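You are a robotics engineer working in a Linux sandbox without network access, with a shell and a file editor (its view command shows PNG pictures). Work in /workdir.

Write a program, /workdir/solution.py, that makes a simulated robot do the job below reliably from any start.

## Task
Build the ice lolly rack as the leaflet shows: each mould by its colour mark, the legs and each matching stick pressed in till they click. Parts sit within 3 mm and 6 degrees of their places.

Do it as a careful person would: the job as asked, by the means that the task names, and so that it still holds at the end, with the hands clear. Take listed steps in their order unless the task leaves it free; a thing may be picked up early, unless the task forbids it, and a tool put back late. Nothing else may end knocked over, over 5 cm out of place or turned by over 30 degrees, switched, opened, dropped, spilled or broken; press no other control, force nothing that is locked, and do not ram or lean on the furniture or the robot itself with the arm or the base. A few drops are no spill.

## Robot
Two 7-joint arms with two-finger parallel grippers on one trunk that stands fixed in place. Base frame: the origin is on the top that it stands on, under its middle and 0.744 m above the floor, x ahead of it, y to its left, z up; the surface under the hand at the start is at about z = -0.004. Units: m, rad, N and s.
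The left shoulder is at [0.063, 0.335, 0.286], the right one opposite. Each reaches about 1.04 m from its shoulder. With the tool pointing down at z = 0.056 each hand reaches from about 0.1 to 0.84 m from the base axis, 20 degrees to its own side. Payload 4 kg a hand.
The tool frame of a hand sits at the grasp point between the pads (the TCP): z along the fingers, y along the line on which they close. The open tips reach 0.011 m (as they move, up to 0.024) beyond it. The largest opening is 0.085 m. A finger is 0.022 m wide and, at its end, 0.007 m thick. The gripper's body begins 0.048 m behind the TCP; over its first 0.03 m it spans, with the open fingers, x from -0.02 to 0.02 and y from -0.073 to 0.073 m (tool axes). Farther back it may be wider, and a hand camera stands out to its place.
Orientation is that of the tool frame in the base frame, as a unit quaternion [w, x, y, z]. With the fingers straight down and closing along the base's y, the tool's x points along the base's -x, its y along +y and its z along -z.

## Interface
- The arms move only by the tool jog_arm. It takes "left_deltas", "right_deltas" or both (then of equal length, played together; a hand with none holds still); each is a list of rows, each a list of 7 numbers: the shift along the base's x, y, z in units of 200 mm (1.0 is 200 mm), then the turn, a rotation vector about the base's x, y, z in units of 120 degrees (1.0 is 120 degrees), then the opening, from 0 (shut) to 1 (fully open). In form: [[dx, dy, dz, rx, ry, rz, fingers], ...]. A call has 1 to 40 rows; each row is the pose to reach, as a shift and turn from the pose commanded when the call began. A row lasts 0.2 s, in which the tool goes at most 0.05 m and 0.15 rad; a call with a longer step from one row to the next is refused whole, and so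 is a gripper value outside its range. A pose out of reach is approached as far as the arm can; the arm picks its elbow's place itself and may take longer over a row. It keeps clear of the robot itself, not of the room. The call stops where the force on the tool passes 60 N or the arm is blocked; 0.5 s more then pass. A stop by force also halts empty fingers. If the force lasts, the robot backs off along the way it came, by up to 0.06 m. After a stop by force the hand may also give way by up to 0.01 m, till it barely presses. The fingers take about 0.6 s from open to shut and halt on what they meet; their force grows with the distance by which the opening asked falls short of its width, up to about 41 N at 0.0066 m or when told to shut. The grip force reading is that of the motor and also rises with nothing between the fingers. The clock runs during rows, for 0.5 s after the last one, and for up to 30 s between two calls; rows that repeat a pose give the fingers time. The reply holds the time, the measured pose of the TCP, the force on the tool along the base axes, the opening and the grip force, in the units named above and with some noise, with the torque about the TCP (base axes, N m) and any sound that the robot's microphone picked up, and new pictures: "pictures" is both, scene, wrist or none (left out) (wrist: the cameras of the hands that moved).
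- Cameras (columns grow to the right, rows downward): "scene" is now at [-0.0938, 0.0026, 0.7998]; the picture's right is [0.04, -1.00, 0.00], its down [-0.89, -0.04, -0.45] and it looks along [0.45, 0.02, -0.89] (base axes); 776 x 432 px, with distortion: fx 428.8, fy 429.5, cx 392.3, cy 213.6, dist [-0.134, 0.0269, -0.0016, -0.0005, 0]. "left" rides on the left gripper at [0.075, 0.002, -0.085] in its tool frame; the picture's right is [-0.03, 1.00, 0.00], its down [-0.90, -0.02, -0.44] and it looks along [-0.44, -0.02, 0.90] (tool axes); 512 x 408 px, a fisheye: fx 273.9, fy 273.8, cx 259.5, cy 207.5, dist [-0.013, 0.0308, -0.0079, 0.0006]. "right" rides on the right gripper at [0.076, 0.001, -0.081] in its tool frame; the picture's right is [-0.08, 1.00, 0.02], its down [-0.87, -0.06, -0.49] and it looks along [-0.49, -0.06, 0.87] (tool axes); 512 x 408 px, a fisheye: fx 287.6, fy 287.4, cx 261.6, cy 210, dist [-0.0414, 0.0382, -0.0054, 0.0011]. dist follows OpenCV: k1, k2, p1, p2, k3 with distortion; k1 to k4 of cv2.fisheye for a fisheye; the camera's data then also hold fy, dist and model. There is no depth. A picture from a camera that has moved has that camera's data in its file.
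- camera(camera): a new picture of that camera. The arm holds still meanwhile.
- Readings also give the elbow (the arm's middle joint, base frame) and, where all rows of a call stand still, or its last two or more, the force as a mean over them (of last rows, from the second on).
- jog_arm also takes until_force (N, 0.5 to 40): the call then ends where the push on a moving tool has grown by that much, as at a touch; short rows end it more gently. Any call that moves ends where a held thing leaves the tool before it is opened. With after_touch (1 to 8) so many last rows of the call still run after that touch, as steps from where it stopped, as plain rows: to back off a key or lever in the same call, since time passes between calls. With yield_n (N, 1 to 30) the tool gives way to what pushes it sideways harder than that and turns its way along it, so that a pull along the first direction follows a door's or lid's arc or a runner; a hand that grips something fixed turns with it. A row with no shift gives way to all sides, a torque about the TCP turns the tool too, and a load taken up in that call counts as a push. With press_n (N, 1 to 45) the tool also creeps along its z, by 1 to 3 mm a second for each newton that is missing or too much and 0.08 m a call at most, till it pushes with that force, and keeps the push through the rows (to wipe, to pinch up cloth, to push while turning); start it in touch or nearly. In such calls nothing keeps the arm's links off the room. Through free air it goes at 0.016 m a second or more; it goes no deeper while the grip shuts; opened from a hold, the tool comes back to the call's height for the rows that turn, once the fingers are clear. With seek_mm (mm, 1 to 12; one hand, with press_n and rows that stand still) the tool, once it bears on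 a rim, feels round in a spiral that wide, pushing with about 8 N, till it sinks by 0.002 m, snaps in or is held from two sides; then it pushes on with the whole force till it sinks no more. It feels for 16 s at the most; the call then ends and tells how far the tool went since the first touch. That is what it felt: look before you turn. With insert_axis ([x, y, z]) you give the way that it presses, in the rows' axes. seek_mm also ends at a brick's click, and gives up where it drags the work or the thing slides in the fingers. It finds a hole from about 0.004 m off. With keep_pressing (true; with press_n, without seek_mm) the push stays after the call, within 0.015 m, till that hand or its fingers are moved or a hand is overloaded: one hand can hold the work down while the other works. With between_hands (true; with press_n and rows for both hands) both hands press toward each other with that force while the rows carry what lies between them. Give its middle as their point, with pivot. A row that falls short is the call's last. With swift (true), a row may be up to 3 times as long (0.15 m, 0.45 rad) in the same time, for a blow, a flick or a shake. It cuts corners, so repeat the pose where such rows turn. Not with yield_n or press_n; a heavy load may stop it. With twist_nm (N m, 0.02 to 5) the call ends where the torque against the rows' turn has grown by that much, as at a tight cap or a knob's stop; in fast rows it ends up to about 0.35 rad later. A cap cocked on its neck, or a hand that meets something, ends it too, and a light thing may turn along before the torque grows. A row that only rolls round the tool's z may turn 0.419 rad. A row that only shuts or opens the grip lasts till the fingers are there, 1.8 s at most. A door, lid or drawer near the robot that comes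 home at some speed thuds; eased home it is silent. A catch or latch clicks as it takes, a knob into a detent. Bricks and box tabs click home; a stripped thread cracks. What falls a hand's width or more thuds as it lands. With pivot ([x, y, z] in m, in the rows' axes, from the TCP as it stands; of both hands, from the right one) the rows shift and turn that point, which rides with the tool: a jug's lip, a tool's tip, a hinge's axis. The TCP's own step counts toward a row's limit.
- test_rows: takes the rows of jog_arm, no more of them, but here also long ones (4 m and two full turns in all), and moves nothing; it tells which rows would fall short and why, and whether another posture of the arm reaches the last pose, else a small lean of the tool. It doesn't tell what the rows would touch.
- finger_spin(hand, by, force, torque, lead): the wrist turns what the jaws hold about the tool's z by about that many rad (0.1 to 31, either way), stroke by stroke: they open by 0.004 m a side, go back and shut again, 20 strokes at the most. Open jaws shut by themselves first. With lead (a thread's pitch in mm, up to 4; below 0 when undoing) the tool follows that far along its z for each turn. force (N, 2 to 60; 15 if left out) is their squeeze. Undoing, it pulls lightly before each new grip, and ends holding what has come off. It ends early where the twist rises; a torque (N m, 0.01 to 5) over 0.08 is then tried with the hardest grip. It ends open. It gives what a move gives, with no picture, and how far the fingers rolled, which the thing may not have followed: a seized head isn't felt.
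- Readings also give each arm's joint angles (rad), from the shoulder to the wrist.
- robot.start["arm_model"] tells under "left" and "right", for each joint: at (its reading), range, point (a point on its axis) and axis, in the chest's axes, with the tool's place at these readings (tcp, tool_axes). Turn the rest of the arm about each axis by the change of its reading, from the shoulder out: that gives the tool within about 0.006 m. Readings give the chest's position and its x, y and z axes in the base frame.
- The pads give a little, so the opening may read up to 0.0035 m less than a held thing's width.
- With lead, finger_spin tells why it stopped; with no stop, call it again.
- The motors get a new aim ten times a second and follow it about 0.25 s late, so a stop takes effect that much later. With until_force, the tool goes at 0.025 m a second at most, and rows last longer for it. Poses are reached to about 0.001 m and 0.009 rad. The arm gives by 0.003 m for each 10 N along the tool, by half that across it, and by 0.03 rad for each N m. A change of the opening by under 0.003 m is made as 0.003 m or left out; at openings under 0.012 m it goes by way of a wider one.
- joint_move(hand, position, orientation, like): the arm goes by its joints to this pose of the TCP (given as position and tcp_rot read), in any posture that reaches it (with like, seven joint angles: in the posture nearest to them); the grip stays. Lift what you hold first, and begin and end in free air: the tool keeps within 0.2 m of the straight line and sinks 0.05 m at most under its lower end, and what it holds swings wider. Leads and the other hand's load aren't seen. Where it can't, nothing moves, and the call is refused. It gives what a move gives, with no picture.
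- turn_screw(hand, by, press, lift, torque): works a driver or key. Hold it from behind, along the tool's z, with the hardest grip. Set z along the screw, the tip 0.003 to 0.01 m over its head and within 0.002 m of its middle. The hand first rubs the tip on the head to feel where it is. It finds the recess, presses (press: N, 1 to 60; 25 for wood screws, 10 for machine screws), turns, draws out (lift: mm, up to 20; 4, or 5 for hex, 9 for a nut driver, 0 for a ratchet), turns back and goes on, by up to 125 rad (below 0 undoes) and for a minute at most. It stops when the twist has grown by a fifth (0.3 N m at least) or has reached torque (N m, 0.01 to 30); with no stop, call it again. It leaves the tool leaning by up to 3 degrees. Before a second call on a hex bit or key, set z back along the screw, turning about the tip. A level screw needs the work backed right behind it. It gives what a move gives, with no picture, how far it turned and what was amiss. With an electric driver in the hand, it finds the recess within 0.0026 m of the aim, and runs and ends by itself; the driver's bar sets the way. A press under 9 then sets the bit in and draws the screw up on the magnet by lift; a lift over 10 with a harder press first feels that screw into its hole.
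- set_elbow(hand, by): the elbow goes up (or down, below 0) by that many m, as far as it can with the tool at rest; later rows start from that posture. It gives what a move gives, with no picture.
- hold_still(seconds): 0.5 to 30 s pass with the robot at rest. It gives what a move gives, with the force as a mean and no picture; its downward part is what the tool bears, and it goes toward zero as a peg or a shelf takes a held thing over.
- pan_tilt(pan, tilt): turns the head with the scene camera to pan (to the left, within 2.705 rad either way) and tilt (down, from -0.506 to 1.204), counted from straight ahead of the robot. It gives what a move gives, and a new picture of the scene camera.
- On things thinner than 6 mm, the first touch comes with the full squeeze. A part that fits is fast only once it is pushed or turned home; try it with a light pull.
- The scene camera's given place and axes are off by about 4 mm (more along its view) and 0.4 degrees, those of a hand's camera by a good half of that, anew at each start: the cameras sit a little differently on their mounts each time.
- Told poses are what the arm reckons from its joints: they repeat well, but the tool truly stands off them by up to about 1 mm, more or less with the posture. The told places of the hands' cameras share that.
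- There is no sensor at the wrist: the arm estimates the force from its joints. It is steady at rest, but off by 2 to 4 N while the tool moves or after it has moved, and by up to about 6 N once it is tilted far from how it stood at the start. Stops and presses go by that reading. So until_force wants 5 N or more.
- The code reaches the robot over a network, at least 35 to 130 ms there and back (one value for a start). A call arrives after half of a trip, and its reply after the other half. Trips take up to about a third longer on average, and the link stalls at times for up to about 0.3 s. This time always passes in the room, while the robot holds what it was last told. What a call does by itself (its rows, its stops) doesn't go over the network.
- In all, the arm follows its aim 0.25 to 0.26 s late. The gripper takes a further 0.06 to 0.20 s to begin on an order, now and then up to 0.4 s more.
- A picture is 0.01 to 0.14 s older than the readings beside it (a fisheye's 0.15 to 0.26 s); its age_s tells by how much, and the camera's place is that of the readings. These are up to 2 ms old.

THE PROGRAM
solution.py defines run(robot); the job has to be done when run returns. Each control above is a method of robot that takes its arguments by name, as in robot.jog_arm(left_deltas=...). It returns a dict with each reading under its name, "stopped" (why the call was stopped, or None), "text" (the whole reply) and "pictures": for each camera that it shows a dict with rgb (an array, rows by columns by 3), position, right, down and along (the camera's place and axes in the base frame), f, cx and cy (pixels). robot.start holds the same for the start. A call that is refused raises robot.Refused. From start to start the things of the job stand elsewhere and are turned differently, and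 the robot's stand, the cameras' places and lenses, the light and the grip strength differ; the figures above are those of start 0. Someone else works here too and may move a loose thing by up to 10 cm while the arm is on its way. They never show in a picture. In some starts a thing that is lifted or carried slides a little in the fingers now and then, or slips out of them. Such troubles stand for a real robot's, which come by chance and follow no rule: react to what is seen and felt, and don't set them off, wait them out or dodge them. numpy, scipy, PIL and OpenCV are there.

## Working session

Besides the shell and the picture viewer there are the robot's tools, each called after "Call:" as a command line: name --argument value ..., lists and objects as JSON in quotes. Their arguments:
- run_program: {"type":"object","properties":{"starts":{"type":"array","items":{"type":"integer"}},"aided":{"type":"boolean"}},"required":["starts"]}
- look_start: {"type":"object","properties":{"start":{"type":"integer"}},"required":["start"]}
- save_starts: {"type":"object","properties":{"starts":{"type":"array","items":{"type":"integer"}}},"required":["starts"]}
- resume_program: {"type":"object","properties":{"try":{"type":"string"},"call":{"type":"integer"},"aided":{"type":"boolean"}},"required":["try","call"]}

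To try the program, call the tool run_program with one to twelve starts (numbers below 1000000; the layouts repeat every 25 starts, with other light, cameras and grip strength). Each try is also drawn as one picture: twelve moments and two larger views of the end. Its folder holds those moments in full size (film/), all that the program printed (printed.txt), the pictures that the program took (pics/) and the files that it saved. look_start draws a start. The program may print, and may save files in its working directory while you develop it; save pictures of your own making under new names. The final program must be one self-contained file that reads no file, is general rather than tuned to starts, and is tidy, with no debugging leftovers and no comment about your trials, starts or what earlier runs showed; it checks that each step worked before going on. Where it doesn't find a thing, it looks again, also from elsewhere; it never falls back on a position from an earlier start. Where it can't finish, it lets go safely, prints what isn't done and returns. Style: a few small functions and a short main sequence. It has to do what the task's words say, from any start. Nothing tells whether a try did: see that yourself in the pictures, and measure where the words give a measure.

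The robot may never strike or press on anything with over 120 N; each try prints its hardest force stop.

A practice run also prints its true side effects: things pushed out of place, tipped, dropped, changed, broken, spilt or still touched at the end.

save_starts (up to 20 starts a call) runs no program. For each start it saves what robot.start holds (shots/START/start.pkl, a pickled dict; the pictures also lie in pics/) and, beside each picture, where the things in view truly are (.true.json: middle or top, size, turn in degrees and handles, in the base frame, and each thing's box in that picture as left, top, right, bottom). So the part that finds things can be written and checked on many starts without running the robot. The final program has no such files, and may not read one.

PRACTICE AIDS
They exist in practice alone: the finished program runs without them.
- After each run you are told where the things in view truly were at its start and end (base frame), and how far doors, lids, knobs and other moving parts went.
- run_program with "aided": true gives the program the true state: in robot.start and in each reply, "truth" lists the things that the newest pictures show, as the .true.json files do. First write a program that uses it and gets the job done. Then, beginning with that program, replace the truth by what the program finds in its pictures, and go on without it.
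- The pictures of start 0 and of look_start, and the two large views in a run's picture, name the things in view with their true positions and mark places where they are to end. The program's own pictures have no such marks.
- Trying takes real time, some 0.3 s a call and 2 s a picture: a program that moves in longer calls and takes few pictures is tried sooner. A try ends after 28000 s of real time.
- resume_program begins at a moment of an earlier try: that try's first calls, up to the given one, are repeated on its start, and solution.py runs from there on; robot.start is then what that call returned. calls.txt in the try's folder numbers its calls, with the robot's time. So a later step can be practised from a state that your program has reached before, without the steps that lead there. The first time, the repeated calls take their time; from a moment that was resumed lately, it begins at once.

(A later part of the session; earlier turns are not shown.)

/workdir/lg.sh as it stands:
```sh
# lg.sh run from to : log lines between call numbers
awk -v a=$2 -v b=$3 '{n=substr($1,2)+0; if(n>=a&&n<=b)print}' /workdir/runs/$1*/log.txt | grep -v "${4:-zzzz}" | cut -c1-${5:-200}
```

```bash
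cd /workdir && python ev.py 032 | cut -c1-700; sh lg.sh 032_start720 90 196 "SHORT" 220 | head -150
```

```text
032_start700 97:l60c=60 LAY 145:r6s=6 SNAP 188:l62c=60 LAY 228:l6s=6 .. 551:l11s=11 SNAP 580:l15p=15 583:caught 598:l15p=4 LAY 647:l3p=4 HO 666:r11s=11 SNAP 706:l11s=11 SNAP 735:l15p=15 HO 755:r11s=11 SNAP 792:l11s=11 SNAP 821:l15p=15 HO 841:r11s=11 SNAP 881:l15c=15 LAY 923:l15p=15 HO 944:r11s=11 SNAP 983:l11s=11 SNAP
032_start704 97:l6s=6 SNAP 133:l6s=6 SNAP 170:r26s=26 LAY 215:l14p=14 LAY RACK 272:r6s=6 .. 659:l10s=10 SNAP 689:l14p=14 HO 709:r10s=11 .. 778:l10s=10 SNAP
032_start707 98:l5s=6 SNAP 135:l5s=6 SNAP 173:l7c=8 LAY RACK 230:l5s=6 .. 517:l9s=10 SNAP 547:l13c=13 LAY 584:l13p=13 HO 607:r9s=10 SNAP 647:l13p=13 HO 668:r9s=10 SNAP 705:l9s=10 SNAP 733:l13p=13 HO 753:r9s=10 SNAP 794:l13p=13 HO 815:r9s=10 SNAP 855:l9s=10 SNAP
032_start708 98:l6s=6 SNAP 135:l6s=6 .. 421:r27s=27 451:l58c=58 LAY 490:l14p=14 HO 512:r10s=11 .. 581:l10s=11 SNAP 611:l14p=14 HO 632:r10s=11 .. 697:l10s=11 SNAP 728:l59c=58 LAY 767:l14p=14 HO 788:r10s=11 SNAP 827:l10s=11 SNAP
032_start713 92:r26s=26 LAY 138:r6s=6 .. 470:r26s=26 503:l14c=14 LAY 543:l14p=14 HO 563:r10s=10 SNAP 601:l14p=14 HO 621:r10s=10 SNAP 659:l10s=10 SNAP 689:l8c=3 LAY 731:l14p=14 HO 751:r10s=10 .. 817:l10s=11 834:nohome 852:r10s=10 SNAP 873:l14p=14 HO 892:r10s=11 SNAP 931:r10s=10 SNAP
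032_start714 98:l6s=6 SNAP 136:l6s=6 .. 422:r26s=26 452:l22c=24 LAY 492:l14p=14 HO 514:r10s=11 SNAP 554:l14c=14 LAY 595:l14p=14 HO 616:r10s=10 SNAP 656:l10s=11 SNAP 687:l56c=56 LAY 727:l14p=14 HO 749:r10s=11 SNAP 786:l10s=10 SNAP 814:l14p=14 HO 834:r10s=11 SNAP 874:l14p=14 HO 896:r10s=10 SNAP 936:l10s=11 SNAP
032_start715 102:l5s=6 103:slip 135:l5c=6 LAY 175:l71p=72 HO 195:r5s=6 SNAP 243:l52c=52 LAY 286:l13p=13 LAY 328:l5s=6 347:r5s=6 349:slip 368:jam 383:jam LAY 421:l5s=6 442:jam 458:jam LAY 499:l5s=6 520:jam 536:jam LAY 575:l5s=6 595:jam 611:jam LAY 651:l5s=6 671:STOPPED LAY
032_start719 98:r27s=27 LAY 144:l6s=6 .. 527:l11s=11 SNAP 556:l15p=15 HO 576:r11s=11 SNAP 615:l15p=15 HO 636:r11s=11 .. 708:l11s=11 SNAP 739:l59c=59 LAY 778:l15p=15 HO 799:r11s=11 SNAP 837:l11s=11 SNAP
032_start720 96:r5s=6 100:slip 132:miss(r72c) 149:miss(r15c) 170:l73p=73 HO 176:arm 178:arm LAY 180:arm LAY 182:arm LAY 184:arm LAY 186:arm LAY 188:STOPPED LAY
032_start722 100:l6s=6 SNAP 144:r59c=59 LAY 189:l6s=6 SNAP RACK 243:r6s=6 260:arm 261:arm 274:r27s=27 .. 507:l11s=11 SNAP 536:l15p=15 HO 557:r11s=11 SNAP 597:l60c=58 LAY 640:l14p=14 HO 661:r11s=11 SNAP 700:l14p=15 HO 721:r11s=11 746:nohome 763:l11s=11 .. 819:l11s=11 SNAP 849:l57c=57 LAY 890:l14p=14 HO 911:r11s=11 SNAP 951:l11s=11 SNAP
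032_start723 97:l6s=6 SNAP 134:l58c=56 LAY 176:l6s=6 .. 492:l10s=10 SNAP 522:l22c=24 LAY 560:l14p=14 HO 580:r10s=10 SNAP 620:l10s=10 SNAP 650:l14p=14 HO 671:r10s=11 .. 795:l10s=10 SNAP
032_start724 97:r6s=6 SNAP 136:l6s=6 .. 480:l11s=11 SNAP 507:l59c=59 LAY 547:l14p=15 HO 567:r11s=11 SNAP 604:l15p=14 HO 623:r11s=11 SNAP 660:l11s=11 SNAP 687:l52c=46 LAY 729:l14p=15 HO 750:r11s=11 .. 823:r11s=11 SNAP
[91 194]   view 19 right (196.6,-11.4,213.3 yaw 75.2 tilt 179.8)
[91 194]   fit inspect leg sup 0.80 seen 78 moved [-1.1  0.5 -2. ] [ 0.  0. -0.] err [-0.4  0.2 -0.9] dyaw 0.4 truetilt 0 age 0
[91 194]   grip leg right (196.6,-6.7,84.2 yaw 75.4 tilt 170.3) w 5.7 cost 1.25 crowd 0.00 out [0. 0.] 0 seat at [  0.  -0. -26.] 0.3s
[94 203]    right {'until_force': 8} pos [0.1968, -0.0066, 0.1023] F [-0.8, -0.8, 0.6] open 0.0161 heard None None
[95 208]    right {'until_force': 6} pos [0.1965, -0.007, 0.0841] F [-0.5, -1.3, 0.8] open 0.0161 heard None None
[95 208]   feel left 0.3
[96 210]   grasped leg 0.0055 expected 0.0057
[98 213] LINE_UP right
[100 218]    right {} pos [0.2015, -0.3353, 0.3] F [-0.5, 0.1, -1.1] open 0.0 heard thud the held thing left the tool
[100 218] PRINT the leg slipped out of the fingers; trying again
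[100 218] BUILD_IN leg
[100 218]   grip leg right (201.8,-335.3,300.0 yaw -6.0 tilt 170.2) w 5.7 cost 0.26 crowd 0.00 out [0. 0.] 0 seat at [  0.  -0. -26.] 0.2s
[102 223]    joint_move right [0.672, -0.278, 0.529, 2.065, 0.113, 1.407, 0.398] -> [0.0, -0.215, 0.038, 2.051, 0.0, 1.398, 0.625] [-0.2 -0.3  0.3] None
[105 228]   view 20 right (296.9,-335.0,313.2 yaw 80.1 tilt 179.8)
[109 234]   view 21 right (297.6,-334.9,273.4 yaw -5.7 tilt 179.8)
[109 234]   fit inspect leg sup 0.00 seen 0 moved [0. 0. 0.] [0. 0. 0.] err [-10.4  25.1 244.9] dyaw 0.0 truetilt 90 age 0
[114 241]   view 22 right (275.2,-434.1,213.4 yaw -100.3 tilt 179.9)
[119 249]   view 23 right (296.6,-317.2,293.4 yaw 14.1 tilt 179.7)
[123 256]   view 24 right (275.7,-236.2,213.4 yaw 128.7 tilt 179.7)
[123 256]   recognise leg  sup 0.27 seen 78 (183.5,-317.1,95.4 yaw -89.6 tilt 0.0) err [-24.5  42.9  38.4] dyaw 6.4 truetilt 90 age 0 0.2s
[123 256]   recognise leg FALLEN sup 0.73 seen 216 (207.3,-395.0,20.4 yaw -0.2 tilt 89.2) err [-0.5  0.9 -1.1] dyaw 5.8 truetilt 90 age 0 1.7s
[123 256]   recognise leg FALLEN sup 0.25 seen 208 (180.4,-395.0,47.0 yaw 63.0 tilt 94.7) err [-27.9   0.8  28.9] dyaw -21.0 truetilt 90 age 0 1.2s
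[123 256]   recognise leg FALLEN sup 0.36 seen 175 (251.2,-355.3,39.2 yaw -171.7 tilt 102.3) err [ 8.8 11.6 25.9] dyaw 14.3 truetilt 90 age 0 1.7s
[123 256]   recognise leg  sup 0.27 seen 78 (179.5,-496.2,85.5 yaw -89.8 tilt 0.0) err [ -28.5 -136.2   28.5] dyaw 6.2 truetilt 90 age 0 0.3s
[123 256]   recognise leg FALLEN sup 0.73 seen 216 (207.3,-395.0,20.5 yaw -0.2 tilt 89.1) err [-0.5  0.9 -1.1] dyaw 5.8 truetilt 90 age 0 2.0s
[123 256]   recognise leg FALLEN sup 0.35 seen 186 (193.4,-266.4,7.9 yaw 80.8 tilt 173.3) err [-18.7  92.7  22.6] dyaw -3.2 truetilt 90 age 0 1.6s
[123 256]   recognise leg FALLEN sup 0.42 seen 214 (201.0,-151.6,53.9 yaw -87.0 tilt 105.2) err [ -9.7 173.9  42.3] dyaw 9.0 truetilt 90 age 0 2.9s
[123 256]   grip leg right (207.2,-415.5,36.3 yaw -90.2 tilt 154.8) w 72.8 cost 5.99 crowd 0.00 out [0. 0.] 0 carry at [ 0. -6. 10.] 0.4s
[123 256]   grip leg right (207.2,-415.5,36.3 yaw -90.2 tilt 154.8) w 72.8 cost 5.99 crowd 0.00 out [0. 0.] 0 carry at [ 0. -6. 10.] 0.3s
[129 288]    right {'until_force': 8} pos [0.2075, -0.4156, 0.0544] F [-0.5, -0.9, 0.4] open 0.0851 heard None None
[130 292]    right {'until_force': 6} pos [0.2078, -0.4153, 0.0365] F [-1.3, 0.2, 0.3] open 0.0851 heard None None
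[130 292]   feel left 0.6
[132 296] PRINT the fingers missed the leg; trying again
[133 298] BUILD_IN leg
[133 298]   grip leg right (178.5,-419.4,44.8 yaw -90.2 tilt 154.8) w 15.3 cost 5.99 crowd 0.04 out [0. 0.] 0 carry at [-29.   2.  14.] 0.4s
[137 306]   view 25 right (279.3,-424.1,213.7 yaw 8.6 tilt 179.9)
[142 313]   view 26 right (279.9,-423.2,213.6 yaw -77.3 tilt 179.8)
[142 313]   fit inspect leg sup 0.69 seen 210 moved [ 9.1 13.7  2.2] [-11.7   2.    2.4] err [-2.   1.7 -5.2] dyaw 7.9 truetilt 76 age 0
[142 313]   grip leg right (189.0,-411.6,34.2 yaw -87.6 tilt 142.2) w 15.6 cost 4.90 crowd 0.13 out [0. 0.] 0 carry at [-28. -11.  12.] 0.5s
[146 327]    right {'until_force': 8} pos [0.1893, -0.4116, 0.0524] F [-1.6, -0.7, -1.1] open 0.026 heard None None
[147 332]    right {'until_force': 6} pos [0.1893, -0.4114, 0.0347] F [-1.1, -1.1, -1.6] open 0.026 heard None None
[147 332]   feel left 0.6
[149 335] PRINT the fingers missed the leg; trying again
[150 337] BUILD_IN leg
[150 337]   grip leg right (189.0,-411.6,34.2 yaw 92.4 tilt 142.2) w 15.6 cost 4.98 crowd 0.10 out [0. 0.] 0 carry at [-28. -11.  12.] 0.4s
[154 345]   view 27 right (286.9,-402.8,213.5 yaw 20.4 tilt 179.9)
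[159 353]   view 28 right (287.0,-402.1,213.9 yaw 106.1 tilt 179.7)
[159 353]   fit inspect leg sup 0.71 seen 219 moved [-1.6  0.2  1.9] [ 0.8 -0.4 -1.9] err [-1.4  0.1 -2.8] dyaw 6.0 truetilt 76 age 0
[159 353]   grip leg left (215.0,-391.8,35.5 yaw -89.6 tilt 167.4) w 73.0 cost 3.71 crowd 0.84 out [0. 0.] 0 pass at [  1. -15.  13.] 0.1s
[162 360]    joint_move right [-0.438, 0.332, 0.672, 1.443, -0.209, 1.438, 1.108] -> [-0.901, 0.298, 0.005, 1.428, -0.003, 1.414, 0.906] [ 0.   0.5 -0.5] None
[168 377]    left {'until_force': 8} pos [0.2149, -0.3917, 0.0534] F [1.3, -1.8, 1.6] open 0.0851 heard None None
[169 382]    left {'until_force': 6} pos [0.2149, -0.392, 0.0354] F [0.4, -2.1, 1.9] open 0.0851 heard None None
[169 382]   feel left 0.3
[170 383]   grasped leg 0.0729 expected 0.073
[171 386]    left {'until_force': 10} pos [0.215, -0.3917, 0.049] F [-0.2, -1.8, -0.1] open 0.0729 heard None None
[173 389] HAND_OVER
[176 394] PRINT the left arm did not get where it should; trying again
[178 396] PRINT the left arm did not get where it should; trying again
[179 399] BUILD_IN leg
[179 399] LAY_DOWN left
[180 400] PRINT the right arm did not get where it should; trying again
[181 402] BUILD_IN leg
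[181 402] LAY_DOWN left
[182 403] PRINT the right arm did not get where it should; trying again
[183 404] BUILD_IN leg
[183 404] LAY_DOWN left
[184 405] PRINT the right arm did not get where it should; trying again
[185 406] BUILD_IN leg
[185 406] LAY_DOWN left
[186 407] PRINT the right arm did not get where it should; trying again
[187 408] BUILD_IN leg
[187 408] LAY_DOWN left
[188 409] PRINT stopped, as the right arm did not get where it should; not built in: leg, leg, plate, teal mould, blue mould, purple mould, pink mould, red mould, orange mould, yellow mould, green mould, teal stick, blue
[188 409] LAY_DOWN left
[190 418]    left {'until_force': 8} pos [0.2167, -0.3885, 0.0482] F [0.3, -1.6, 1.2] open 0.0729 heard None None
[191 422]    left {'until_force': 6} pos [0.2165, -0.3888, 0.0355] F [1.1, -1.5, 1.5] open 0.0729 heard None TOUCH
[192 424]    left {'until_force': 6} pos [0.2168, -0.39, 0.035] F [0.4, 0.0, 5.7] open 0.0729 heard None None
[192 424]   feel left 4.8
[196 430] END
```

```bash
cd /workdir && sh lg.sh 032_start720 170 182 "zzzz" 420 | head -60; sed -n 170,184p runs/032_start720/calls.txt | cut -c1-400; ls runs/032_start720 | grep -v pkl
```

```text
[170 383]   grasped leg 0.0729 expected 0.073
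[171 386]    left {'until_force': 10} pos [0.215, -0.3917, 0.049] F [-0.2, -1.8, -0.1] open 0.0729 heard None None
[173 389] HAND_OVER
[176 394]    SHORT left want (358.3,-76.3,330.0 yaw -54.3 tilt 180.0) got (216.3,-389.1,231.7 yaw -89.3 tilt 167.3) [1.22, 1.068, -0.55, 0.433, 0.422, 1.484, 0.119] ['left hand out of reach, approached as far as the arm can: row 2 (row 2: the arm would meet the other arm; short by 0.025 m and 0.035 rad)', "left joints allow a turn about the tool's z of: [0.698, -3.316]"]
[176 394] PRINT the left arm did not get where it should; trying again
[177 395]    SHORT left want (216.3,-389.1,235.2 yaw -89.3 tilt 167.3) got (216.2,-389.3,231.4 yaw -89.4 tilt 167.4) [1.222, 1.068, -0.55, 0.433, 0.422, 1.484, 0.119] ['left hand out of reach, approached as far as the arm can: row 1 (row 1: the arm would meet the other arm; short by 0.003 m and 0.0 rad)', "left joints allow a turn about the tool's z of: [0.698, -3.316]"]
[178 396]    SHORT left want (216.3,-389.1,235.2 yaw -89.3 tilt 167.3) got (216.2,-389.3,231.5 yaw -89.4 tilt 167.4) [1.222, 1.068, -0.55, 0.433, 0.422, 1.484, 0.119] ['left hand out of reach, approached as far as the arm can: row 1 (row 1: the arm would meet the other arm; short by 0.004 m and 0.0 rad)', "left joints allow a turn about the tool's z of: [0.698, -3.316]"]
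[178 396] PRINT the left arm did not get where it should; trying again
[179 399] BUILD_IN leg
[179 399] LAY_DOWN left
[180 400]    SHORT right want (330.0,-671.4,330.0 yaw -0.0 tilt 180.0) got (307.2,-334.7,486.2 yaw 0.0 tilt 179.9) [-0.463, -0.127, -0.347, 1.389, -0.045, 1.871, 0.103] ['right hand out of reach, approached as far as the arm can: row 2 (row 2: the arm would meet the other arm; short by 0.041 m and 0.0 rad)', "right joints allow a turn about the tool's z of: [0.698, -0.175]"]
[180 400] PRINT the right arm did not get where it should; trying again
[181 402] BUILD_IN leg
[181 402] LAY_DOWN left
[182 403]    SHORT right want (330.0,-671.4,330.0 yaw -0.0 tilt 180.0) got (307.2,-334.7,486.3 yaw 0.0 tilt 179.9) [-0.463, -0.127, -0.349, 1.389, -0.045, 1.871, 0.103] ['right hand out of reach, approached as far as the arm can: row 2 (row 2: the arm would meet the other arm; short by 0.041 m and 0.0 rad)', "right joints allow a turn about the tool's z of: [0.698, -0.175]"]
[182 403] PRINT the right arm did not get where it should; trying again
170 383.4 s jog_arm
171 385.8 s jog_arm
172 387.7 s jog_arm
173 389.1 s jog_arm
174 392.1 s jog_arm
175 393.1 s jog_arm
176 394.2 s jog_arm
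177 395.0 s jog_arm
178 395.8 s jog_arm
179 399.0 s jog_arm
180 400.1 s jog_arm
181 401.5 s jog_arm
182 402.6 s jog_arm
183 403.6 s jog_arm
184 404.7 s jog_arm
calls.txt
film
film.png
log.txt
pics
printed.txt
solution.py
```

```bash
cd /workdir && sh lg.sh 032_start722 243 266 "zzzz" 400 | head -40; echo; sh lg.sh 032_start715 196 445 "SHORT\|recognise\|joint_move" 230 | head -190
```

```text
[243 527]   grasped plate 0.0063 expected 0.0063
[245 531] LINE_UP right
[247 536]    joint_move right [1.091, 0.276, -0.489, 1.702, 0.438, 1.548, 0.648] -> [1.669, 0.234, 0.248, 1.721, 0.302, 1.478, 0.833] [-0.2 -0.2  0.1] None
[250 540]   view 34 right (270.4,97.6,193.8 yaw 91.9 tilt 151.1)
[250 540]   fit line_up plate sup 0.84 seen 418 moved [ 0.  -0.9  1.3] [-1. -0.  0.] err [-0.2  0.1  0.4] dyaw -0.1 truetilt 1 age 0
[250 540]   fit line_up base sup 0.00 seen 0 moved [0. 0. 0.] [0. 0. 0.] 
[252 544]    right {'until_force': 8} pos [0.2913, 0.1283, 0.1417] F [-1.2, -1.6, -2.0] open 0.0063 heard None None
[253 548]    right {'until_force': 6} pos [0.2917, 0.1289, 0.1308] F [-0.5, 0.7, 2.3] open 0.0063 heard None TOUCH
[254 549]    right {'until_force': 6} pos [0.2918, 0.1289, 0.1308] F [-1.4, -1.4, 3.1] open 0.0063 heard None TOUCH
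[254 549]   feel left 15.2
[258 554]   view 35 right (291.7,128.0,209.8 yaw 92.0 tilt 152.2)
[258 554]   fit sits_well plate sup 0.92 seen 678 moved [-0.   0.2  3.2] [ 0.2  0.2 -0.1] err [-0.4 -0.5  0.3] dyaw -0.1 truetilt 0 age 0
[259 556]    SHORT right want (291.7,128.4,300.0 yaw 92.0 tilt 152.2) got (290.9,128.9,291.3 yaw 92.0 tilt 152.6) [1.33, 0.899, 0.403, 0.637, -0.045, 2.049, 0.588] ['right hand out of reach, approached as far as the arm can: row 3 (row 3: joint 6 at its end (1 is at the shoulder); short by 0.009 m and 0.017 rad)', "right joints allow a turn about the tool's z of: [3.665, -2.618]"]
[260 556]    SHORT right want (291.7,128.4,300.0 yaw 92.0 tilt 152.2) got (291.5,128.0,293.3 yaw 92.0 tilt 152.9) [1.328, 0.892, 0.401, 0.642, -0.047, 2.046, 0.59] ['right hand out of reach, approached as far as the arm can: row 1 (row 1: joint 6 at its end (1 is at the shoulder); short by 0.007 m and 0.017 rad)', "right joints allow a turn about the tool's z of: [3.665, -2.618]"]
[260 556] PRINT the right arm did not get where it should; trying again
[260 556] BUILD_IN teal mould
[260 556]   grip teal mould right (348.1,-233.3,118.5 yaw -5.6 tilt 180.0) w 27.5 cost 0.16 crowd 0.00 out [0. 0.] 0 seat at [ -0.   0. -15.] 0.1s
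[261 557]    SHORT right want (348.2,-233.3,300.0 yaw 80.4 tilt 180.0) got (291.4,128.1,295.9 yaw 92.0 tilt 152.8) [1.326, 0.894, 0.401, 0.634, -0.047, 2.054, 0.592] ['right hand out of reach, approached as far as the arm can: row 1 (row 1: joint 6 at its end (1 is at the shoulder); short by 0.004 m and 0.0 rad)', "right joints allow a turn about the tool's z of: [3.665, -2.618]"]
[261 557] PRINT the right arm did not get where it should; trying again
[261 557] BUILD_IN teal mould
[261 557]   grip teal mould right (348.1,-233.3,118.5 yaw -5.6 tilt 180.0) w 27.5 cost 0.16 crowd 0.00 out [0. 0.] 0 seat at [ -0.   0. -15.] 0.1s
[264 562]   view 36 right (348.1,-234.1,211.0 yaw 80.2 tilt 179.8)

[201 434] LINE_UP right
[209 449]   view 30 right (305.6,168.6,147.5 yaw 4.2 tilt 179.7)
[209 449]   fit line_up base sup 0.76 seen 427 moved [-0.5 -0.3  0. ] [ 0.   0.  -0.6] 
[212 453]    right {'until_force': 8} pos [0.3509, 0.1524, 0.1347] F [0.9, 0.9, -0.6] open 0.0056 heard None None
[213 459]    right {'until_force': 6} pos [0.3509, 0.1526, 0.1067] F [-3.3, -0.7, -0.4] open 0.0056 heard None TOUCH
[214 461]    right {'until_force': 6} pos [0.3509, 0.1526, 0.1067] F [-3.2, -0.7, -0.1] open 0.0056 heard None TOUCH
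[214 461]   feel left 11.9
[215 462]    rub 2.5
[216 463]    rub 2.6
[217 464]    rub 2.5
[218 465]    rub 0.4
[219 467]    right {'until_force': 6} pos [0.3514, 0.1482, 0.1007] F [-1.6, 0.9, -1.5] open 0.0056 heard None None
[219 467]   feel left 0.3
[220 469]    right {'until_force': 12} pos [0.3434, 0.1482, 0.0976] F [-0.8, 0.0, -1.7] open 0.0056 heard None None
[221 470]    right {'until_force': 12} pos [0.3487, 0.1485, 0.0969] F [-3.7, -2.6, 1.4] open 0.0056 heard None None
[222 473]    right {'until_force': 12} pos [0.338, 0.1478, 0.0909] F [-3.6, 1.8, -1.4] open 0.0056 heard None None
[223 476]    right {'press_n': 18} pos [0.3378, 0.1479, 0.0854] F [-6.6, -5.6, 19.2] open 0.0056 heard snap None
[224 478]    right {'press_n': 1} pos [0.3377, 0.1478, 0.0854] F [-3.2, 0.9, 0.1] open 0.0056 heard None None
[227 482] MAKE_ROOM leg
[227 482]   grip pink mould right (488.7,-104.7,105.2 yaw 62.6 tilt 179.9) w 24.5 cost 0.14 crowd 0.01 out [0. 0.] 0 seat at [  0.   0. -13.] 0.2s
[227 482]   grip pink mould right (488.7,-104.7,105.2 yaw 62.6 tilt 179.9) w 24.5 cost 0.14 crowd 0.01 out [0. 0.] 0 seat at [  0.   0. -13.] 0.1s
[227 482]   grip pink stick left (313.0,197.7,22.8 yaw -86.3 tilt 180.0) w 52.7 cost 2.16 crowd 0.00 out [0. 0.] 0 carry at [ -1. -13.   8.] 0.4s
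[227 482]   grip pink stick left (313.0,197.7,22.8 yaw -86.3 tilt 180.0) w 52.7 cost 2.16 crowd 0.00 out [0. 0.] 0 carry at [ -1. -13.   8.] 0.3s
[233 494]   view 31 left (312.4,201.4,212.6 yaw 0.3 tilt 179.9)
[238 502]   view 32 left (313.0,202.1,213.1 yaw -85.9 tilt 179.9)
[238 502]   fit inspect pink stick sup 0.86 seen 127 moved [ 0.5 -0.7 -0.7] [1.7 0.1 0.2] 
[238 502]   grip pink stick left (313.6,197.0,22.1 yaw -86.1 tilt 180.0) w 52.7 cost 2.17 crowd 0.00 out [0. 0.] 0 carry at [ -1. -12.   8.] 0.5s
[241 512]    left {'until_force': 8} pos [0.3129, 0.1973, 0.0398] F [-0.8, -1.5, 0.8] open 0.0633 heard None None
[242 517]    left {'until_force': 6} pos [0.3136, 0.197, 0.0223] F [-0.3, -1.9, 0.7] open 0.0633 heard None None
[242 517]   feel left 0.2
[243 518]   grasped pink stick 0.0524 expected 0.0527
[244 520]    left {'until_force': 10} pos [0.3132, 0.1971, 0.0361] F [0.6, -1.6, -0.2] open 0.0524 heard None None
[246 524] LAY_DOWN left
[251 535]    left {'until_force': 8} pos [0.5581, 0.5906, 0.0468] F [-0.1, -0.1, 1.4] open 0.0524 heard None None
[252 539]    left {'until_force': 6} pos [0.5575, 0.5903, 0.0285] F [-0.1, -0.8, 0.2] open 0.0524 heard None None
[252 539]   feel left 0.2
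[259 550]   view 33 left (549.5,528.2,212.8 yaw -79.7 tilt 179.7)
[264 558]   view 34 left (543.7,618.9,213.2 yaw 35.0 tilt 179.8)
[269 566]   view 35 left (502.2,619.1,212.8 yaw 149.4 tilt 179.8)
[269 566]   grip orange stick left (477.0,192.8,37.3 yaw -141.4 tilt 167.4) w 13.4 cost 1.20 crowd 0.62 out [0. 0.] 0 pass at [  1. -10. -40.] 0.3s
[269 566]   grip orange stick left (477.0,192.8,37.3 yaw -141.4 tilt 167.4) w 13.4 cost 1.20 crowd 0.62 out [0. 0.] 0 pass at [  1. -10. -40.] 0.3s
[275 579]   view 36 left (448.8,170.5,213.0 yaw -59.4 tilt 179.7)
[281 589]   view 37 left (448.6,170.8,212.9 yaw -145.4 tilt 179.9)
[281 589]   fit inspect orange stick sup 0.86 seen 137 moved [-1.  -0.6 -0.7] [ 0.4 -1.4 -0.1] err [ 0.5 -0.1 -2.1] dyaw 1.1 truetilt 106 age 0
[281 589]   grip orange stick left (475.9,192.2,38.0 yaw -141.4 tilt 167.4) w 13.4 cost 0.98 crowd 0.42 out [0. 0.] 0 pass at [  1.  -9. -40.] 0.3s
[284 600]    left {'until_force': 8} pos [0.4761, 0.1921, 0.0559] F [-0.8, -1.9, 1.2] open 0.0235 heard None None
[285 604]    left {'until_force': 6} pos [0.476, 0.1918, 0.0378] F [-1.7, 0.3, 0.5] open 0.0235 heard None None
[285 604]   feel left 0.5
[286 606]   grasped orange stick 0.0129 expected 0.0134
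[287 608]    left {'until_force': 10} pos [0.4765, 0.1908, 0.0515] F [-2.4, -0.5, 0.1] open 0.0129 heard None None
[289 612] LAY_DOWN left
[295 626]    left {'until_force': 8} pos [0.3193, 0.5545, 0.0616] F [-0.2, 0.0, 0.8] open 0.0129 heard None None
[296 631]    left {'until_force': 6} pos [0.319, 0.5541, 0.0442] F [-2.0, -1.5, 1.5] open 0.0129 heard None None
[296 631]   feel left 1.0
[303 643]   view 38 left (364.5,518.3,213.1 yaw -73.4 tilt 179.7)
[308 650]   view 39 left (391.6,614.8,213.2 yaw 41.4 tilt 179.9)
[313 658]   view 40 left (292.2,600.5,213.4 yaw 156.0 tilt 179.9)
[314 661] BUILD_IN leg
[314 661]   grip leg left (254.6,374.7,84.4 yaw 89.1 tilt 160.5) w 5.7 cost 0.57 crowd 0.00 out [0. 0.] 0 seat at [ -0.  -0. -24.] 0.1s
[318 669]   view 41 left (295.9,373.1,213.2 yaw 0.9 tilt 179.9)
[323 676]   view 42 left (295.7,372.9,213.6 yaw 86.7 tilt 179.9)
[323 676]   fit inspect leg sup 0.80 seen 76 moved [-0.3  1.  -0.7] [0.  0.  0.2] err [-0.8  0.5 -0.7] dyaw 0.3 truetilt 0 age 0
[323 676]   grip leg left (254.3,375.7,83.7 yaw 89.3 tilt 160.5) w 5.7 cost 0.57 crowd 0.00 out [0. 0.] 0 seat at [ -0.   0. -24.] 0.1s
[326 685]    left {'until_force': 8} pos [0.2541, 0.3757, 0.1016] F [0.1, 0.0, 1.5] open 0.0157 heard None None
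[327 690]    left {'until_force': 6} pos [0.2539, 0.3758, 0.0832] F [0.3, -1.3, 0.7] open 0.0157 heard None None
[327 690]   feel left 0.6
[328 691]   grasped leg 0.0056 expected 0.0057
[330 694]   grip plate right (227.0,-136.1,42.4 yaw 24.7 tilt 175.3) w 5.7 cost 0.29 crowd 0.17 out [0. 0.] 0 seat at [-0.  0.  4.] 0.0s
[337 708]   view 43 right (230.0,-136.6,213.3 yaw 110.0 tilt 179.9)
[342 715]   view 44 right (229.5,-136.1,213.3 yaw 24.5 tilt 179.9)
[342 715]   fit inspect plate sup 0.98 seen 696 moved [-0.3 -0.1  0.9] [ 0.  -0.1 -0.1] err [ 1.3  1.  -0.3] dyaw -0.4 truetilt 5 age 0
[342 715]   grip plate right (226.7,-136.1,43.3 yaw 24.6 tilt 175.3) w 5.7 cost 0.29 crowd 0.17 out [0. 0.] 0 seat at [-0. -0.  4.] 0.0s
[345 725]    right {'until_force': 8} pos [0.2261, -0.136, 0.0611] F [1.6, 1.3, -1.5] open 0.0157 heard None None
[346 729]    right {'until_force': 6} pos [0.2273, -0.1359, 0.0434] F [0.5, -1.0, -1.4] open 0.0157 heard None None
[346 729]   feel left 0.7
[347 731]   grasped plate 0.0056 expected 0.0057
[349 734]    right {} pos [0.2264, -0.1359, 0.273] F [1.4, -0.6, -2.2] open 0.0 heard thud the held thing left the tool
[349 734] PRINT the plate slipped out of the fingers; trying again
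[350 735] BUILD_IN leg
[350 735] LINE_UP left
[356 745]   view 45 left (327.7,-45.7,149.2 yaw 3.3 tilt 160.6)
[356 745]   fit line_up base sup 0.74 seen 368 moved [0.1 0.9 0. ] [0.  0.  0.3] 
[359 749]    left {'until_force': 8} pos [0.3736, -0.0688, 0.134] F [0.7, -1.2, 1.4] open 0.0056 heard None None
[360 756]    left {'until_force': 6} pos [0.3734, -0.0687, 0.1032] F [1.0, -1.1, 2.7] open 0.0056 heard None TOUCH
[361 757]    left {'until_force': 6} pos [0.3734, -0.0687, 0.1032] F [0.9, -1.1, 2.6] open 0.0056 heard None TOUCH
[361 757]   feel left 9.0
[362 758]    rub 2.6
[363 760]    rub 2.6
[364 761]    rub 0.2
[365 762]    left {'until_force': 6} pos [0.3727, -0.0651, 0.0972] F [0.4, -2.1, 1.2] open 0.0056 heard None None
[365 762]   feel left 0.2
[366 764]    left {'until_force': 12} pos [0.365, -0.0662, 0.0963] F [0.8, -0.9, 4.7] open 0.0056 heard None None
[367 766]    left {'until_force': 12} pos [0.3713, -0.0655, 0.0951] F [0.2, -1.8, 2.9] open 0.0056 heard None None
[368 768]    left {'until_force': 12} pos [0.3671, -0.0656, 0.0984] F [-0.2, -1.5, 3.3] open 0.0056 heard None TOUCH
[368 768] PRINT the leg jams; trying again
[369 770] BUILD_IN leg
[369 770] LINE_UP left
[371 772]   view 46 left (327.6,-45.9,148.6 yaw 3.6 tilt 160.8)
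[371 772]   fit line_up base sup 0.79 seen 379 moved [-0.  -0.2  0. ] [ 0.  0. -0.] 
[374 776]    left {'until_force': 8} pos [0.3725, -0.0684, 0.1339] F [-0.8, -2.3, 1.0] open 0.0056 heard None None
[375 782]    left {'until_force': 6} pos [0.373, -0.0686, 0.1074] F [-0.9, -0.5, 2.6] open 0.0056 heard None TOUCH
[376 783]    left {'until_force': 6} pos [0.373, -0.0686, 0.1074] F [-0.7, -0.4, 2.9] open 0.0056 heard None TOUCH
[376 783]   feel left 13.2
[377 785]    rub 2.5
[378 786]    rub 2.2
[379 787]    rub 0.1
[380 788]    left {'until_force': 6} pos [0.3726, -0.0651, 0.1018] F [-0.2, -2.0, 2.4] open 0.0056 heard None None
[380 788]   feel left 0.4
[381 790]    left {'until_force': 12} pos [0.3645, -0.0663, 0.1014] F [1.9, -1.7, 6.6] open 0.0056 heard None None
[382 792]    left {'until_force': 12} pos [0.3706, -0.0658, 0.1011] F [-2.9, -0.6, 8.0] open 0.0056 heard None None
[383 795]    left {'until_force': 12} pos [0.3666, -0.0658, 0.103] F [1.2, 0.0, 2.2] open 0.0056 heard None TOUCH
[383 795] PRINT the leg jams; trying again
[384 796] BUILD_IN leg
[384 796] LAY_DOWN left
[388 806]    left {'until_force': 8} pos [0.2285, 0.5802, 0.0949] F [0.9, -2.8, 1.6] open 0.0056 heard None None
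[389 809]    left {'until_force': 6} pos [0.2279, 0.5803, 0.0863] F [-1.2, -0.9, 2.0] open 0.0056 heard None TOUCH
[390 810]    left {'until_force': 6} pos [0.2281, 0.5811, 0.0863] F [-1.1, -0.3, 1.7] open 0.0056 heard None TOUCH
[390 810]   feel left 9.4
[397 822]   view 47 left (265.5,532.8,213.4 yaw -43.9 tilt 179.8)
[402 830]   view 48 left (242.6,631.0,213.3 yaw 70.4 tilt 179.7)
[407 838]   view 49 left (163.3,569.0,213.0 yaw -174.8 tilt 180.0)
[407 838]   grip leg left (221.9,573.7,77.4 yaw 51.4 tilt 180.0) w 5.7 cost 0.11 crowd 0.00 out [0. 0.] 0 seat at [ -0.   0. -27.] 0.1s
[411 844]   view 50 left (221.3,573.5,213.0 yaw 137.1 tilt 179.8)
[416 851]   view 51 left (221.6,573.5,212.6 yaw 51.4 tilt 179.8)
[416 851]   fit inspect leg sup 0.76 seen 76 moved [-0.3 -0.5 -1. ] [ 0.   0.  -0.3] err [-0.5  0.2 -1.6] dyaw 0.0 truetilt 0 age 0
[416 851]   grip leg left (221.5,573.2,76.4 yaw 51.0 tilt 180.0) w 5.7 cost 0.11 crowd 0.00 out [0. 0.] 0 seat at [  0.  -0. -27.] 0.1s
[419 860]    left {'until_force': 8} pos [0.2212, 0.5731, 0.0944] F [-0.1, -0.6, 1.4] open 0.0151 heard None None
[420 865]    left {'until_force': 6} pos [0.2218, 0.5735, 0.0763] F [-0.4, -0.4, 2.2] open 0.0151 heard None None
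[420 865]   feel left 0.4
[421 866]   grasped leg 0.0056 expected 0.0057
[423 870] LINE_UP left
[428 881]   view 52 left (319.7,-46.1,147.5 yaw 3.9 tilt 179.9)
[428 881]   fit line_up base sup 0.83 seen 400 moved [ 0.2 -0.   0. ] [0. 0. 0.] 
[431 885]    left {'until_force': 8} pos [0.364, -0.0613, 0.1342] F [-1.1, -0.1, 0.5] open 0.0056 heard None None
[432 891]    left {'until_force': 6} pos [0.3641, -0.061, 0.1038] F [1.4, -1.5, 2.7] open 0.0056 heard None TOUCH
[433 893]    left {'until_force': 6} pos [0.3646, -0.0613, 0.1038] F [-0.3, -1.0, 2.1] open 0.0056 heard None TOUCH
[433 893]   feel left 9.1
[434 894]    rub 2.5
[435 895]    rub 2.2
[436 896]    rub 2.3
[437 897]    rub 2.4
[438 898]    rub -0.6
[439 900]    left {'until_force': 6} pos [0.3649, -0.0669, 0.0971] F [-0.8, 0.7, 1.8] open 0.0056 heard None None
[439 900]   feel left 0.8
[440 902]    left {'until_force': 12} pos [0.3572, -0.0673, 0.0951] F [0.3, 0.5, 5.6] open 0.0056 heard None None
[441 904]    left {'until_force': 12} pos [0.3629, -0.067, 0.0946] F [-1.7, -0.2, 3.5] open 0.0056 heard None None
[442 906]    left {'until_force': 12} pos [0.3573, -0.0674, 0.0968] F [1.0, -0.1, 4.3] open 0.0056 heard None TOUCH
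[442 906] PRINT the leg jams; trying again
[443 908] BUILD_IN leg
[443 908] LINE_UP left
[445 910]   view 53 left (320.1,-45.7,147.2 yaw 3.7 tilt 179.7)
[445 910]   fit line_up base sup 0.84 seen 403 moved [-0.2  0.1  0. ] [0. 0. 0.] 
```

```bash
cd /workdir && cat p1_*.py | head -80; cat p3_*.py
```

```text
"""Builds the ice lolly rack in the leaflet's order: legs, plate, moulds, sticks.

Things are found in the hand cameras' pictures by matching their shapes. A part that
stands is taken from above by the hand that suits it best. A part that lies is pinched
by the left hand, turned upright and passed to the right one.
"""
from contextlib import suppress
from dataclasses import dataclass, field, replace
from functools import cached_property, lru_cache, partial
from itertools import product

import cv2
import numpy as np
from numpy.linalg import inv, norm
from scipy.spatial import ConvexHull
from scipy.spatial.transform import Rotation

MM = 0.001
HUES = {"teal": 178, "blue": 223, "purple": 273, "pink": 342,
        "red": 2, "orange": 23, "yellow": 46, "green": 112}
HOLES = {colour: (52 * (k % 4) - 78, 36 if k < 4 else -36) for k, colour in enumerate(HUES)}
SOCKETS = (-114, 114)


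class Failed(Exception):
    """A step did not work."""


# ---------------------------------------------------------------- poses

def pose(at=(0, 0, 0), turn=(0, 0, 0)):
    frame = np.eye(4)
    frame[:3, :3] = cv2.Rodrigues(np.array(turn, float))[0]
    frame[:3, 3] = at
    return frame


def level(at, yaw):
    return pose(at, (0, 0, yaw))


def downward(at, yaw):
    """A tool that points down, with its camera toward the yaw."""
    return level(at, yaw) @ pose(turn=(np.pi, 0, 0))


def raised(frame, by):
    return pose((0, 0, by)) @ frame


def moved_to(frame, at):
    return pose(at - frame[:3, 3]) @ frame


def apply(frame, points):
    return np.asarray(points, float) @ frame[:3, :3].T + frame[:3, 3]


def unit(vectors):
    return vectors / (norm(vectors, axis=-1, keepdims=True) + 1e-12)


def wrap(angle, period=2 * np.pi):
    return (angle + period / 2) % period - period / 2


def bearing(vector):
    return np.arctan2(vector[1], vector[0])


def tilt_of(frame):
    return np.arccos(np.clip(frame[2, 2], -1, 1))


def change(start, end):
    """The shift and the turn that lead from one pose to the other."""
    return end[:3, 3] - start[:3, 3], Rotation.from_matrix(end[:3, :3] @ start[:3, :3].T).as_rotvec()


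def between(start, end, share):
# ---------------------------------------------------------------- the things of the set

PERCHED = [pose((0, 0, z)) for z in np.arange(0.06, 0.22, 0.007)]
TUMBLED = [pose((0, 0, z), (tilt, 0, 0)) @ level((0, 0, 0), roll) for z, tilt, roll in
           product(np.arange(0.02, 0.18, 0.01), np.linspace(0, np.pi, 11), np.arange(4) * np.pi / 4)]


@dataclass(eq=False)
class Thing:
    """Something on the table: its bulk, how it looks, and where it is."""

    name: str
    bulk: Shape
    look: Look = None           # as it is laid out
    fallen: tuple = ()          # after a fall
    close: Look = None          # from close above, if that tells more
    frame: np.ndarray = None
    built: bool = False         # whether it is a piece of the rack by now

    @property
    def corners(self):
        return apply(self.frame, self.bulk.points)

    @cached_property
    def centre(self):
        return (self.bulk.points.min(0) + self.bulk.points.max(0)) / 2

    @property
    def stands(self):
        return tilt_of(self.frame) < 0.6

    def gap(self, shape, frame):
        return self.bulk.gap(shape, inv(self.frame) @ frame)


@dataclass(eq=False)
class Part(Thing):
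    """A thing that is to be built in."""

    anchor: Thing = None        # what it is built onto
    seat: np.ndarray = None     # its place in the anchor's frame
    entry: float = 0.0          # how far over its seat it is clear of the rack
    tips: float = 0.0           # the finger tips' height on it when it is held from above
    width: float = 0.0          # between the pads then
    passing: tuple = (0, 0)     # the stretch of it where a pinch leaves room for the other hand
    brim: float = 0.0           # the thickness of one that stands up when it lies
    tabs: tuple = ()            # the bodies of it that can be pinched alone
    turns: tuple = (0, np.pi)   # the ways round in which it fits
    clicks: bool = False
    tried: list = field(default_factory=list)   # the tool's poses in which it was grasped
    offers: int = 0             # how often it was brought to its place

    @property
    def place(self):
        return (self.anchor.frame if self.anchor.built else self.anchor.place) @ self.seat

    @property
    def hover(self):
        """How far over its seat it is brought; it may have slid down in the fingers."""
        return max(self.entry + 0.03, 0.065)

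    @property
    def wedged(self):
        """Whether it sits so far in that a pull would bring its anchor along."""
        shift = change(self.place, self.frame)[0]
        return self.clicks and self.stands and norm(shift[:2]) < 3 * MM and shift[2] < self.entry / 2


def make_leaflet():
    slope = pose(turn=(0, -np.pi / 3, 0))
    board = ring(297, 420, 0, (148.5, 0))
    wedge = np.vstack([board, apply(inv(slope), ring(150, 420, 0, (75, 0)))])
    look = Look(Shape(1, rims=[board]), [slope], step=4 * MM, period=1.0, guesses=40, enough=0.4)
    return Thing("leaflet", Shape(1, [wedge]), look)


def make_base(scale):
    sockets = [(x, 0) for x in SOCKETS]
    rims = [ring(18.3, 102.6, 0, at) for at in sockets] + [ring(6.6, 90.8, 0, at)[::-1] for at in sockets]
    bodies = [box(18.3, 102.6, -14, 0, at) for at in sockets] + [box(256, 140, -20, -14)]
    look = Look(Shape(scale, rims=rims + [ring(256, 140, -14, radius=6)]), [pose((0, 0, 20 * scale * MM))], "shiny", enough=0.5)
    return Thing("base", Shape(scale, bodies), look, built=True)


def make_site(scale, base):
    """The space that the finished rack takes."""
    return Part("site", Shape(scale, [box(256, 148, -20, 85), box(190, 128, 85, 141)]), anchor=base, seat=pose())


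def make_stand(name, scale, height, slot, stock):
    """A tray with a bridge that is plain but for its edge, its eight slots and the stock that stands that high over them."""
    mm = scale * MM
    slots = list(product((-90, -30, 30, 90), (-39, 39)))
    plain = list(product((-114, -60, 0, 60, 114), range(-64, 65, 16), [0]))
    rough = list(product(range(-110, 111, 20), (-72, 72), [0])) + list(product((-122, 122), range(-60, 61, 20), [0]))
    rough += [(*at, z) for at in slots for z in np.linspace(0, stock, 5)]
    bridge = [box(244, 144, -5, 0)] + [box(5, 144, 6 - height, 0, (x, 0)) for x in (-119.5, 119.5)]
    rim = [box(4, 322, -height, 11 - height, (x, -77)) for x in (-134, 134)]
    rim += [box(272, 4, -height, 11 - height, (0, y)) for y in (-236, 82)]
    tray = np.vstack([ring(272, 322, z - height, (0, -77), 12) for z in (0, 11)])
    look = Look(Shape(scale, bridge + [tray], [ring(*slot, 0, at) for at in slots]), [level((0, 0, height * mm), -np.pi / 2)],
                "dark", "plain", guesses=1, enough=0.25, probes=[np.array(plain) * mm, np.array(rough) * mm],
                twins=[pose(at) for at in product((0, -0.009, 0.009), np.arange(-2, 3) * 0.009, [0])])
    return Thing(name, Shape(scale, bridge + rim), look)


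def fallen_leg(scale, bulk, standing):
    """A leg that lies or leans shows by its blank face; one that has landed on an edge, by the edge on top."""
    def rests(turns, heights):
        leans = [pose(turn=(tilt, 0, 0)) @ pose(turn=(0, roll, 0)) for tilt, roll in turns]
        return [raised(lean, z * MM - apply(lean, bulk.points)[:, 2].min()) for z, lean in product(heights, leans)]

    def points(*grids):
        return np.array([point for grid in grids for point in product(*grid)]) * scale * MM

    across, up, middle = range(-40, 41, 10), range(-80, 0, 9), pose((0, 0, -43.5 * scale * MM))
    face, rim = points((across[::2], [0], up[::2])), points(((-45, 45), [0], up), (across, [0], (-87, 0)))
    turns = [(0.3, 0), (0.6, 0), (0.95, 0), (1.3, 0), (1.3, np.pi / 4), (np.pi / 2, 0)]
    lying = Look(bulk, rests(turns, (2, 7, 20)), "shiny", "blank", 3 * MM, 2 * np.pi, 0.1, 60, 0.5, [face, rim],
                 twins=[middle @ pose(turn=(0, roll, 0)) @ inv(middle) for roll in np.arange(4) * np.pi / 2])
    on_edge = replace(lying, rests=rests(product([0], (0, 0.1, 0.2, 0.3)), (0, 4, 8, 12)), cue="relief", step=2 * MM, tilt=0.05)
    strip = [points((across, (-1, 1), [0])), points((across, (-7, 7), [0]))]
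    return lying, replace(on_edge, probes=strip), replace(on_edge, probes=standing.probes)


def make_leg(scale, base, socket):
    mm = scale * MM
    tops = [ring(length, 6, z, (x, 0)) for length, z, x in
            ((7, 0, -41.5), (12, 12, -30), (44, 0, 0), (12, 12, 30), (7, 0, 41.5))]
    bulk = Shape(scale, [box(90, 6, -87, 0)] + [box(16, 6, 0, 12, (x, 0)) for x in (-30, 30)], angular=True)
    standing = Look(Shape(scale, rims=tops), [pose((0, 0, z * mm)) for z in (88, 92, 107)])
    return Part("leg", bulk, standing, fallen_leg(scale, bulk, standing), anchor=base, seat=level((socket * mm, 0, 73 * mm), np.pi / 2),
                entry=14 * mm, tips=-28 * MM, width=6 * mm, passing=(0.01, 0.018), tabs=(1, 2), clicks=True)


def make_plate(scale, base):
    """It goes on with the teal row at the back, as on the leaflet."""
    mm = scale * MM
    holes = [ring(27, 49, 0, at, 9) for at in HOLES.values()]
    marks = {colour: ring(32, 8, 0, (x, np.sign(y) * 68)) for colour, (x, y) in HOLES.items()}
    slots = [ring(7, 17, 0, at) for at in product(SOCKETS, (-30, 30))]
    look = Look(Shape(scale, rims=[rim[::-1] for rim in [*holes, *marks.values(), *slots]]),
                [pose((0, 0, z * mm)) for z in (8, 16, 24)], step=3 * MM, tilt=0.1,
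                marks={colour: corners.mean(0) * mm for colour, corners in marks.items()})
    fallen = replace(look, rests=[rest for rest in TUMBLED if tilt_of(rest) < 0.7 and rest[2, 3] < 0.125], period=2 * np.pi)
    return Part("plate", Shape(scale, [box(252, 148, -4, 0), box(40, 6, 0, 22)]), look, (fallen,), anchor=base,
                seat=level((0, 0, 77 * mm), 0 if base.frame[0, 1] > 0 else np.pi),
                entry=12 * mm, tips=3.5 * MM, width=6 * mm, turns=(0,))


def colour_looks(shape, colour, rests, tilt):
    twins = [pose(turn=(0, flip + swing, 0)) @ pose(turn=(nod, 0, 0))
             for flip, swing, nod in product((0, np.pi), (0, -0.3, 0.3), (0, -0.3, 0.3))]
    look = Look(shape, rests, colour, colour, 5 * MM, 2 * np.pi, tilt, enough=0.22, twins=twins)
    return look, (replace(look, rests=PERCHED, tilt=0.03, guesses=30), replace(look, rests=TUMBLED, tilt=0.1, guesses=30))


def make_mould(scale, plate, colour):
    mm = scale * MM
    taper = np.vstack([oval(48, 26, -21), oval(37, 18, -100)])
    shape = Shape(scale, [oval(48, 26, -18, 0), oval(54, 32, -21, -18), taper])
    rests = [pose((0, 0, 103 * mm)), pose((0, 0, 20 * mm), (1.48, 0, 0)), pose((0, 0, 31 * mm), (0, 1.47, 0))]
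    mouth = Look(Shape(scale, rims=[oval(43.7, 21.3, 0)]), rests[:1], "dark")
    return Part(colour + " mould", shape, *colour_looks(shape, colour, rests, 0.003), mouth, anchor=plate,
                seat=level(np.append(HOLES[colour], 21) * mm, np.pi / 2), entry=79 * mm, tips=-14 * mm, width=26 * mm,
                passing=(-90 * mm, -50 * mm))


def make_stick(scale, mould, colour):
    mm = scale * MM
    blade = np.vstack([box(14, 3, -59, -5), ring(6, 3, -64)])
    shape = Shape(scale, [oval(22, 10.4, 3, 43), oval(56, 32, 0, 3), oval(43, 22, -5, 0), blade])
    rests = [pose((0, 0, z * mm), (tilt, 0, 0)) for z, tilt in ((75, 0), (18, 1.34), (18, 1.85))]
    return Part(colour + " stick", shape, *colour_looks(shape, colour, rests, 0.03), anchor=mould, seat=pose(),
                entry=65 * mm, tips=11 * mm, width=10.4 * mm, passing=(-56 * mm, -24 * mm), brim=8 * mm, clicks=True)
```

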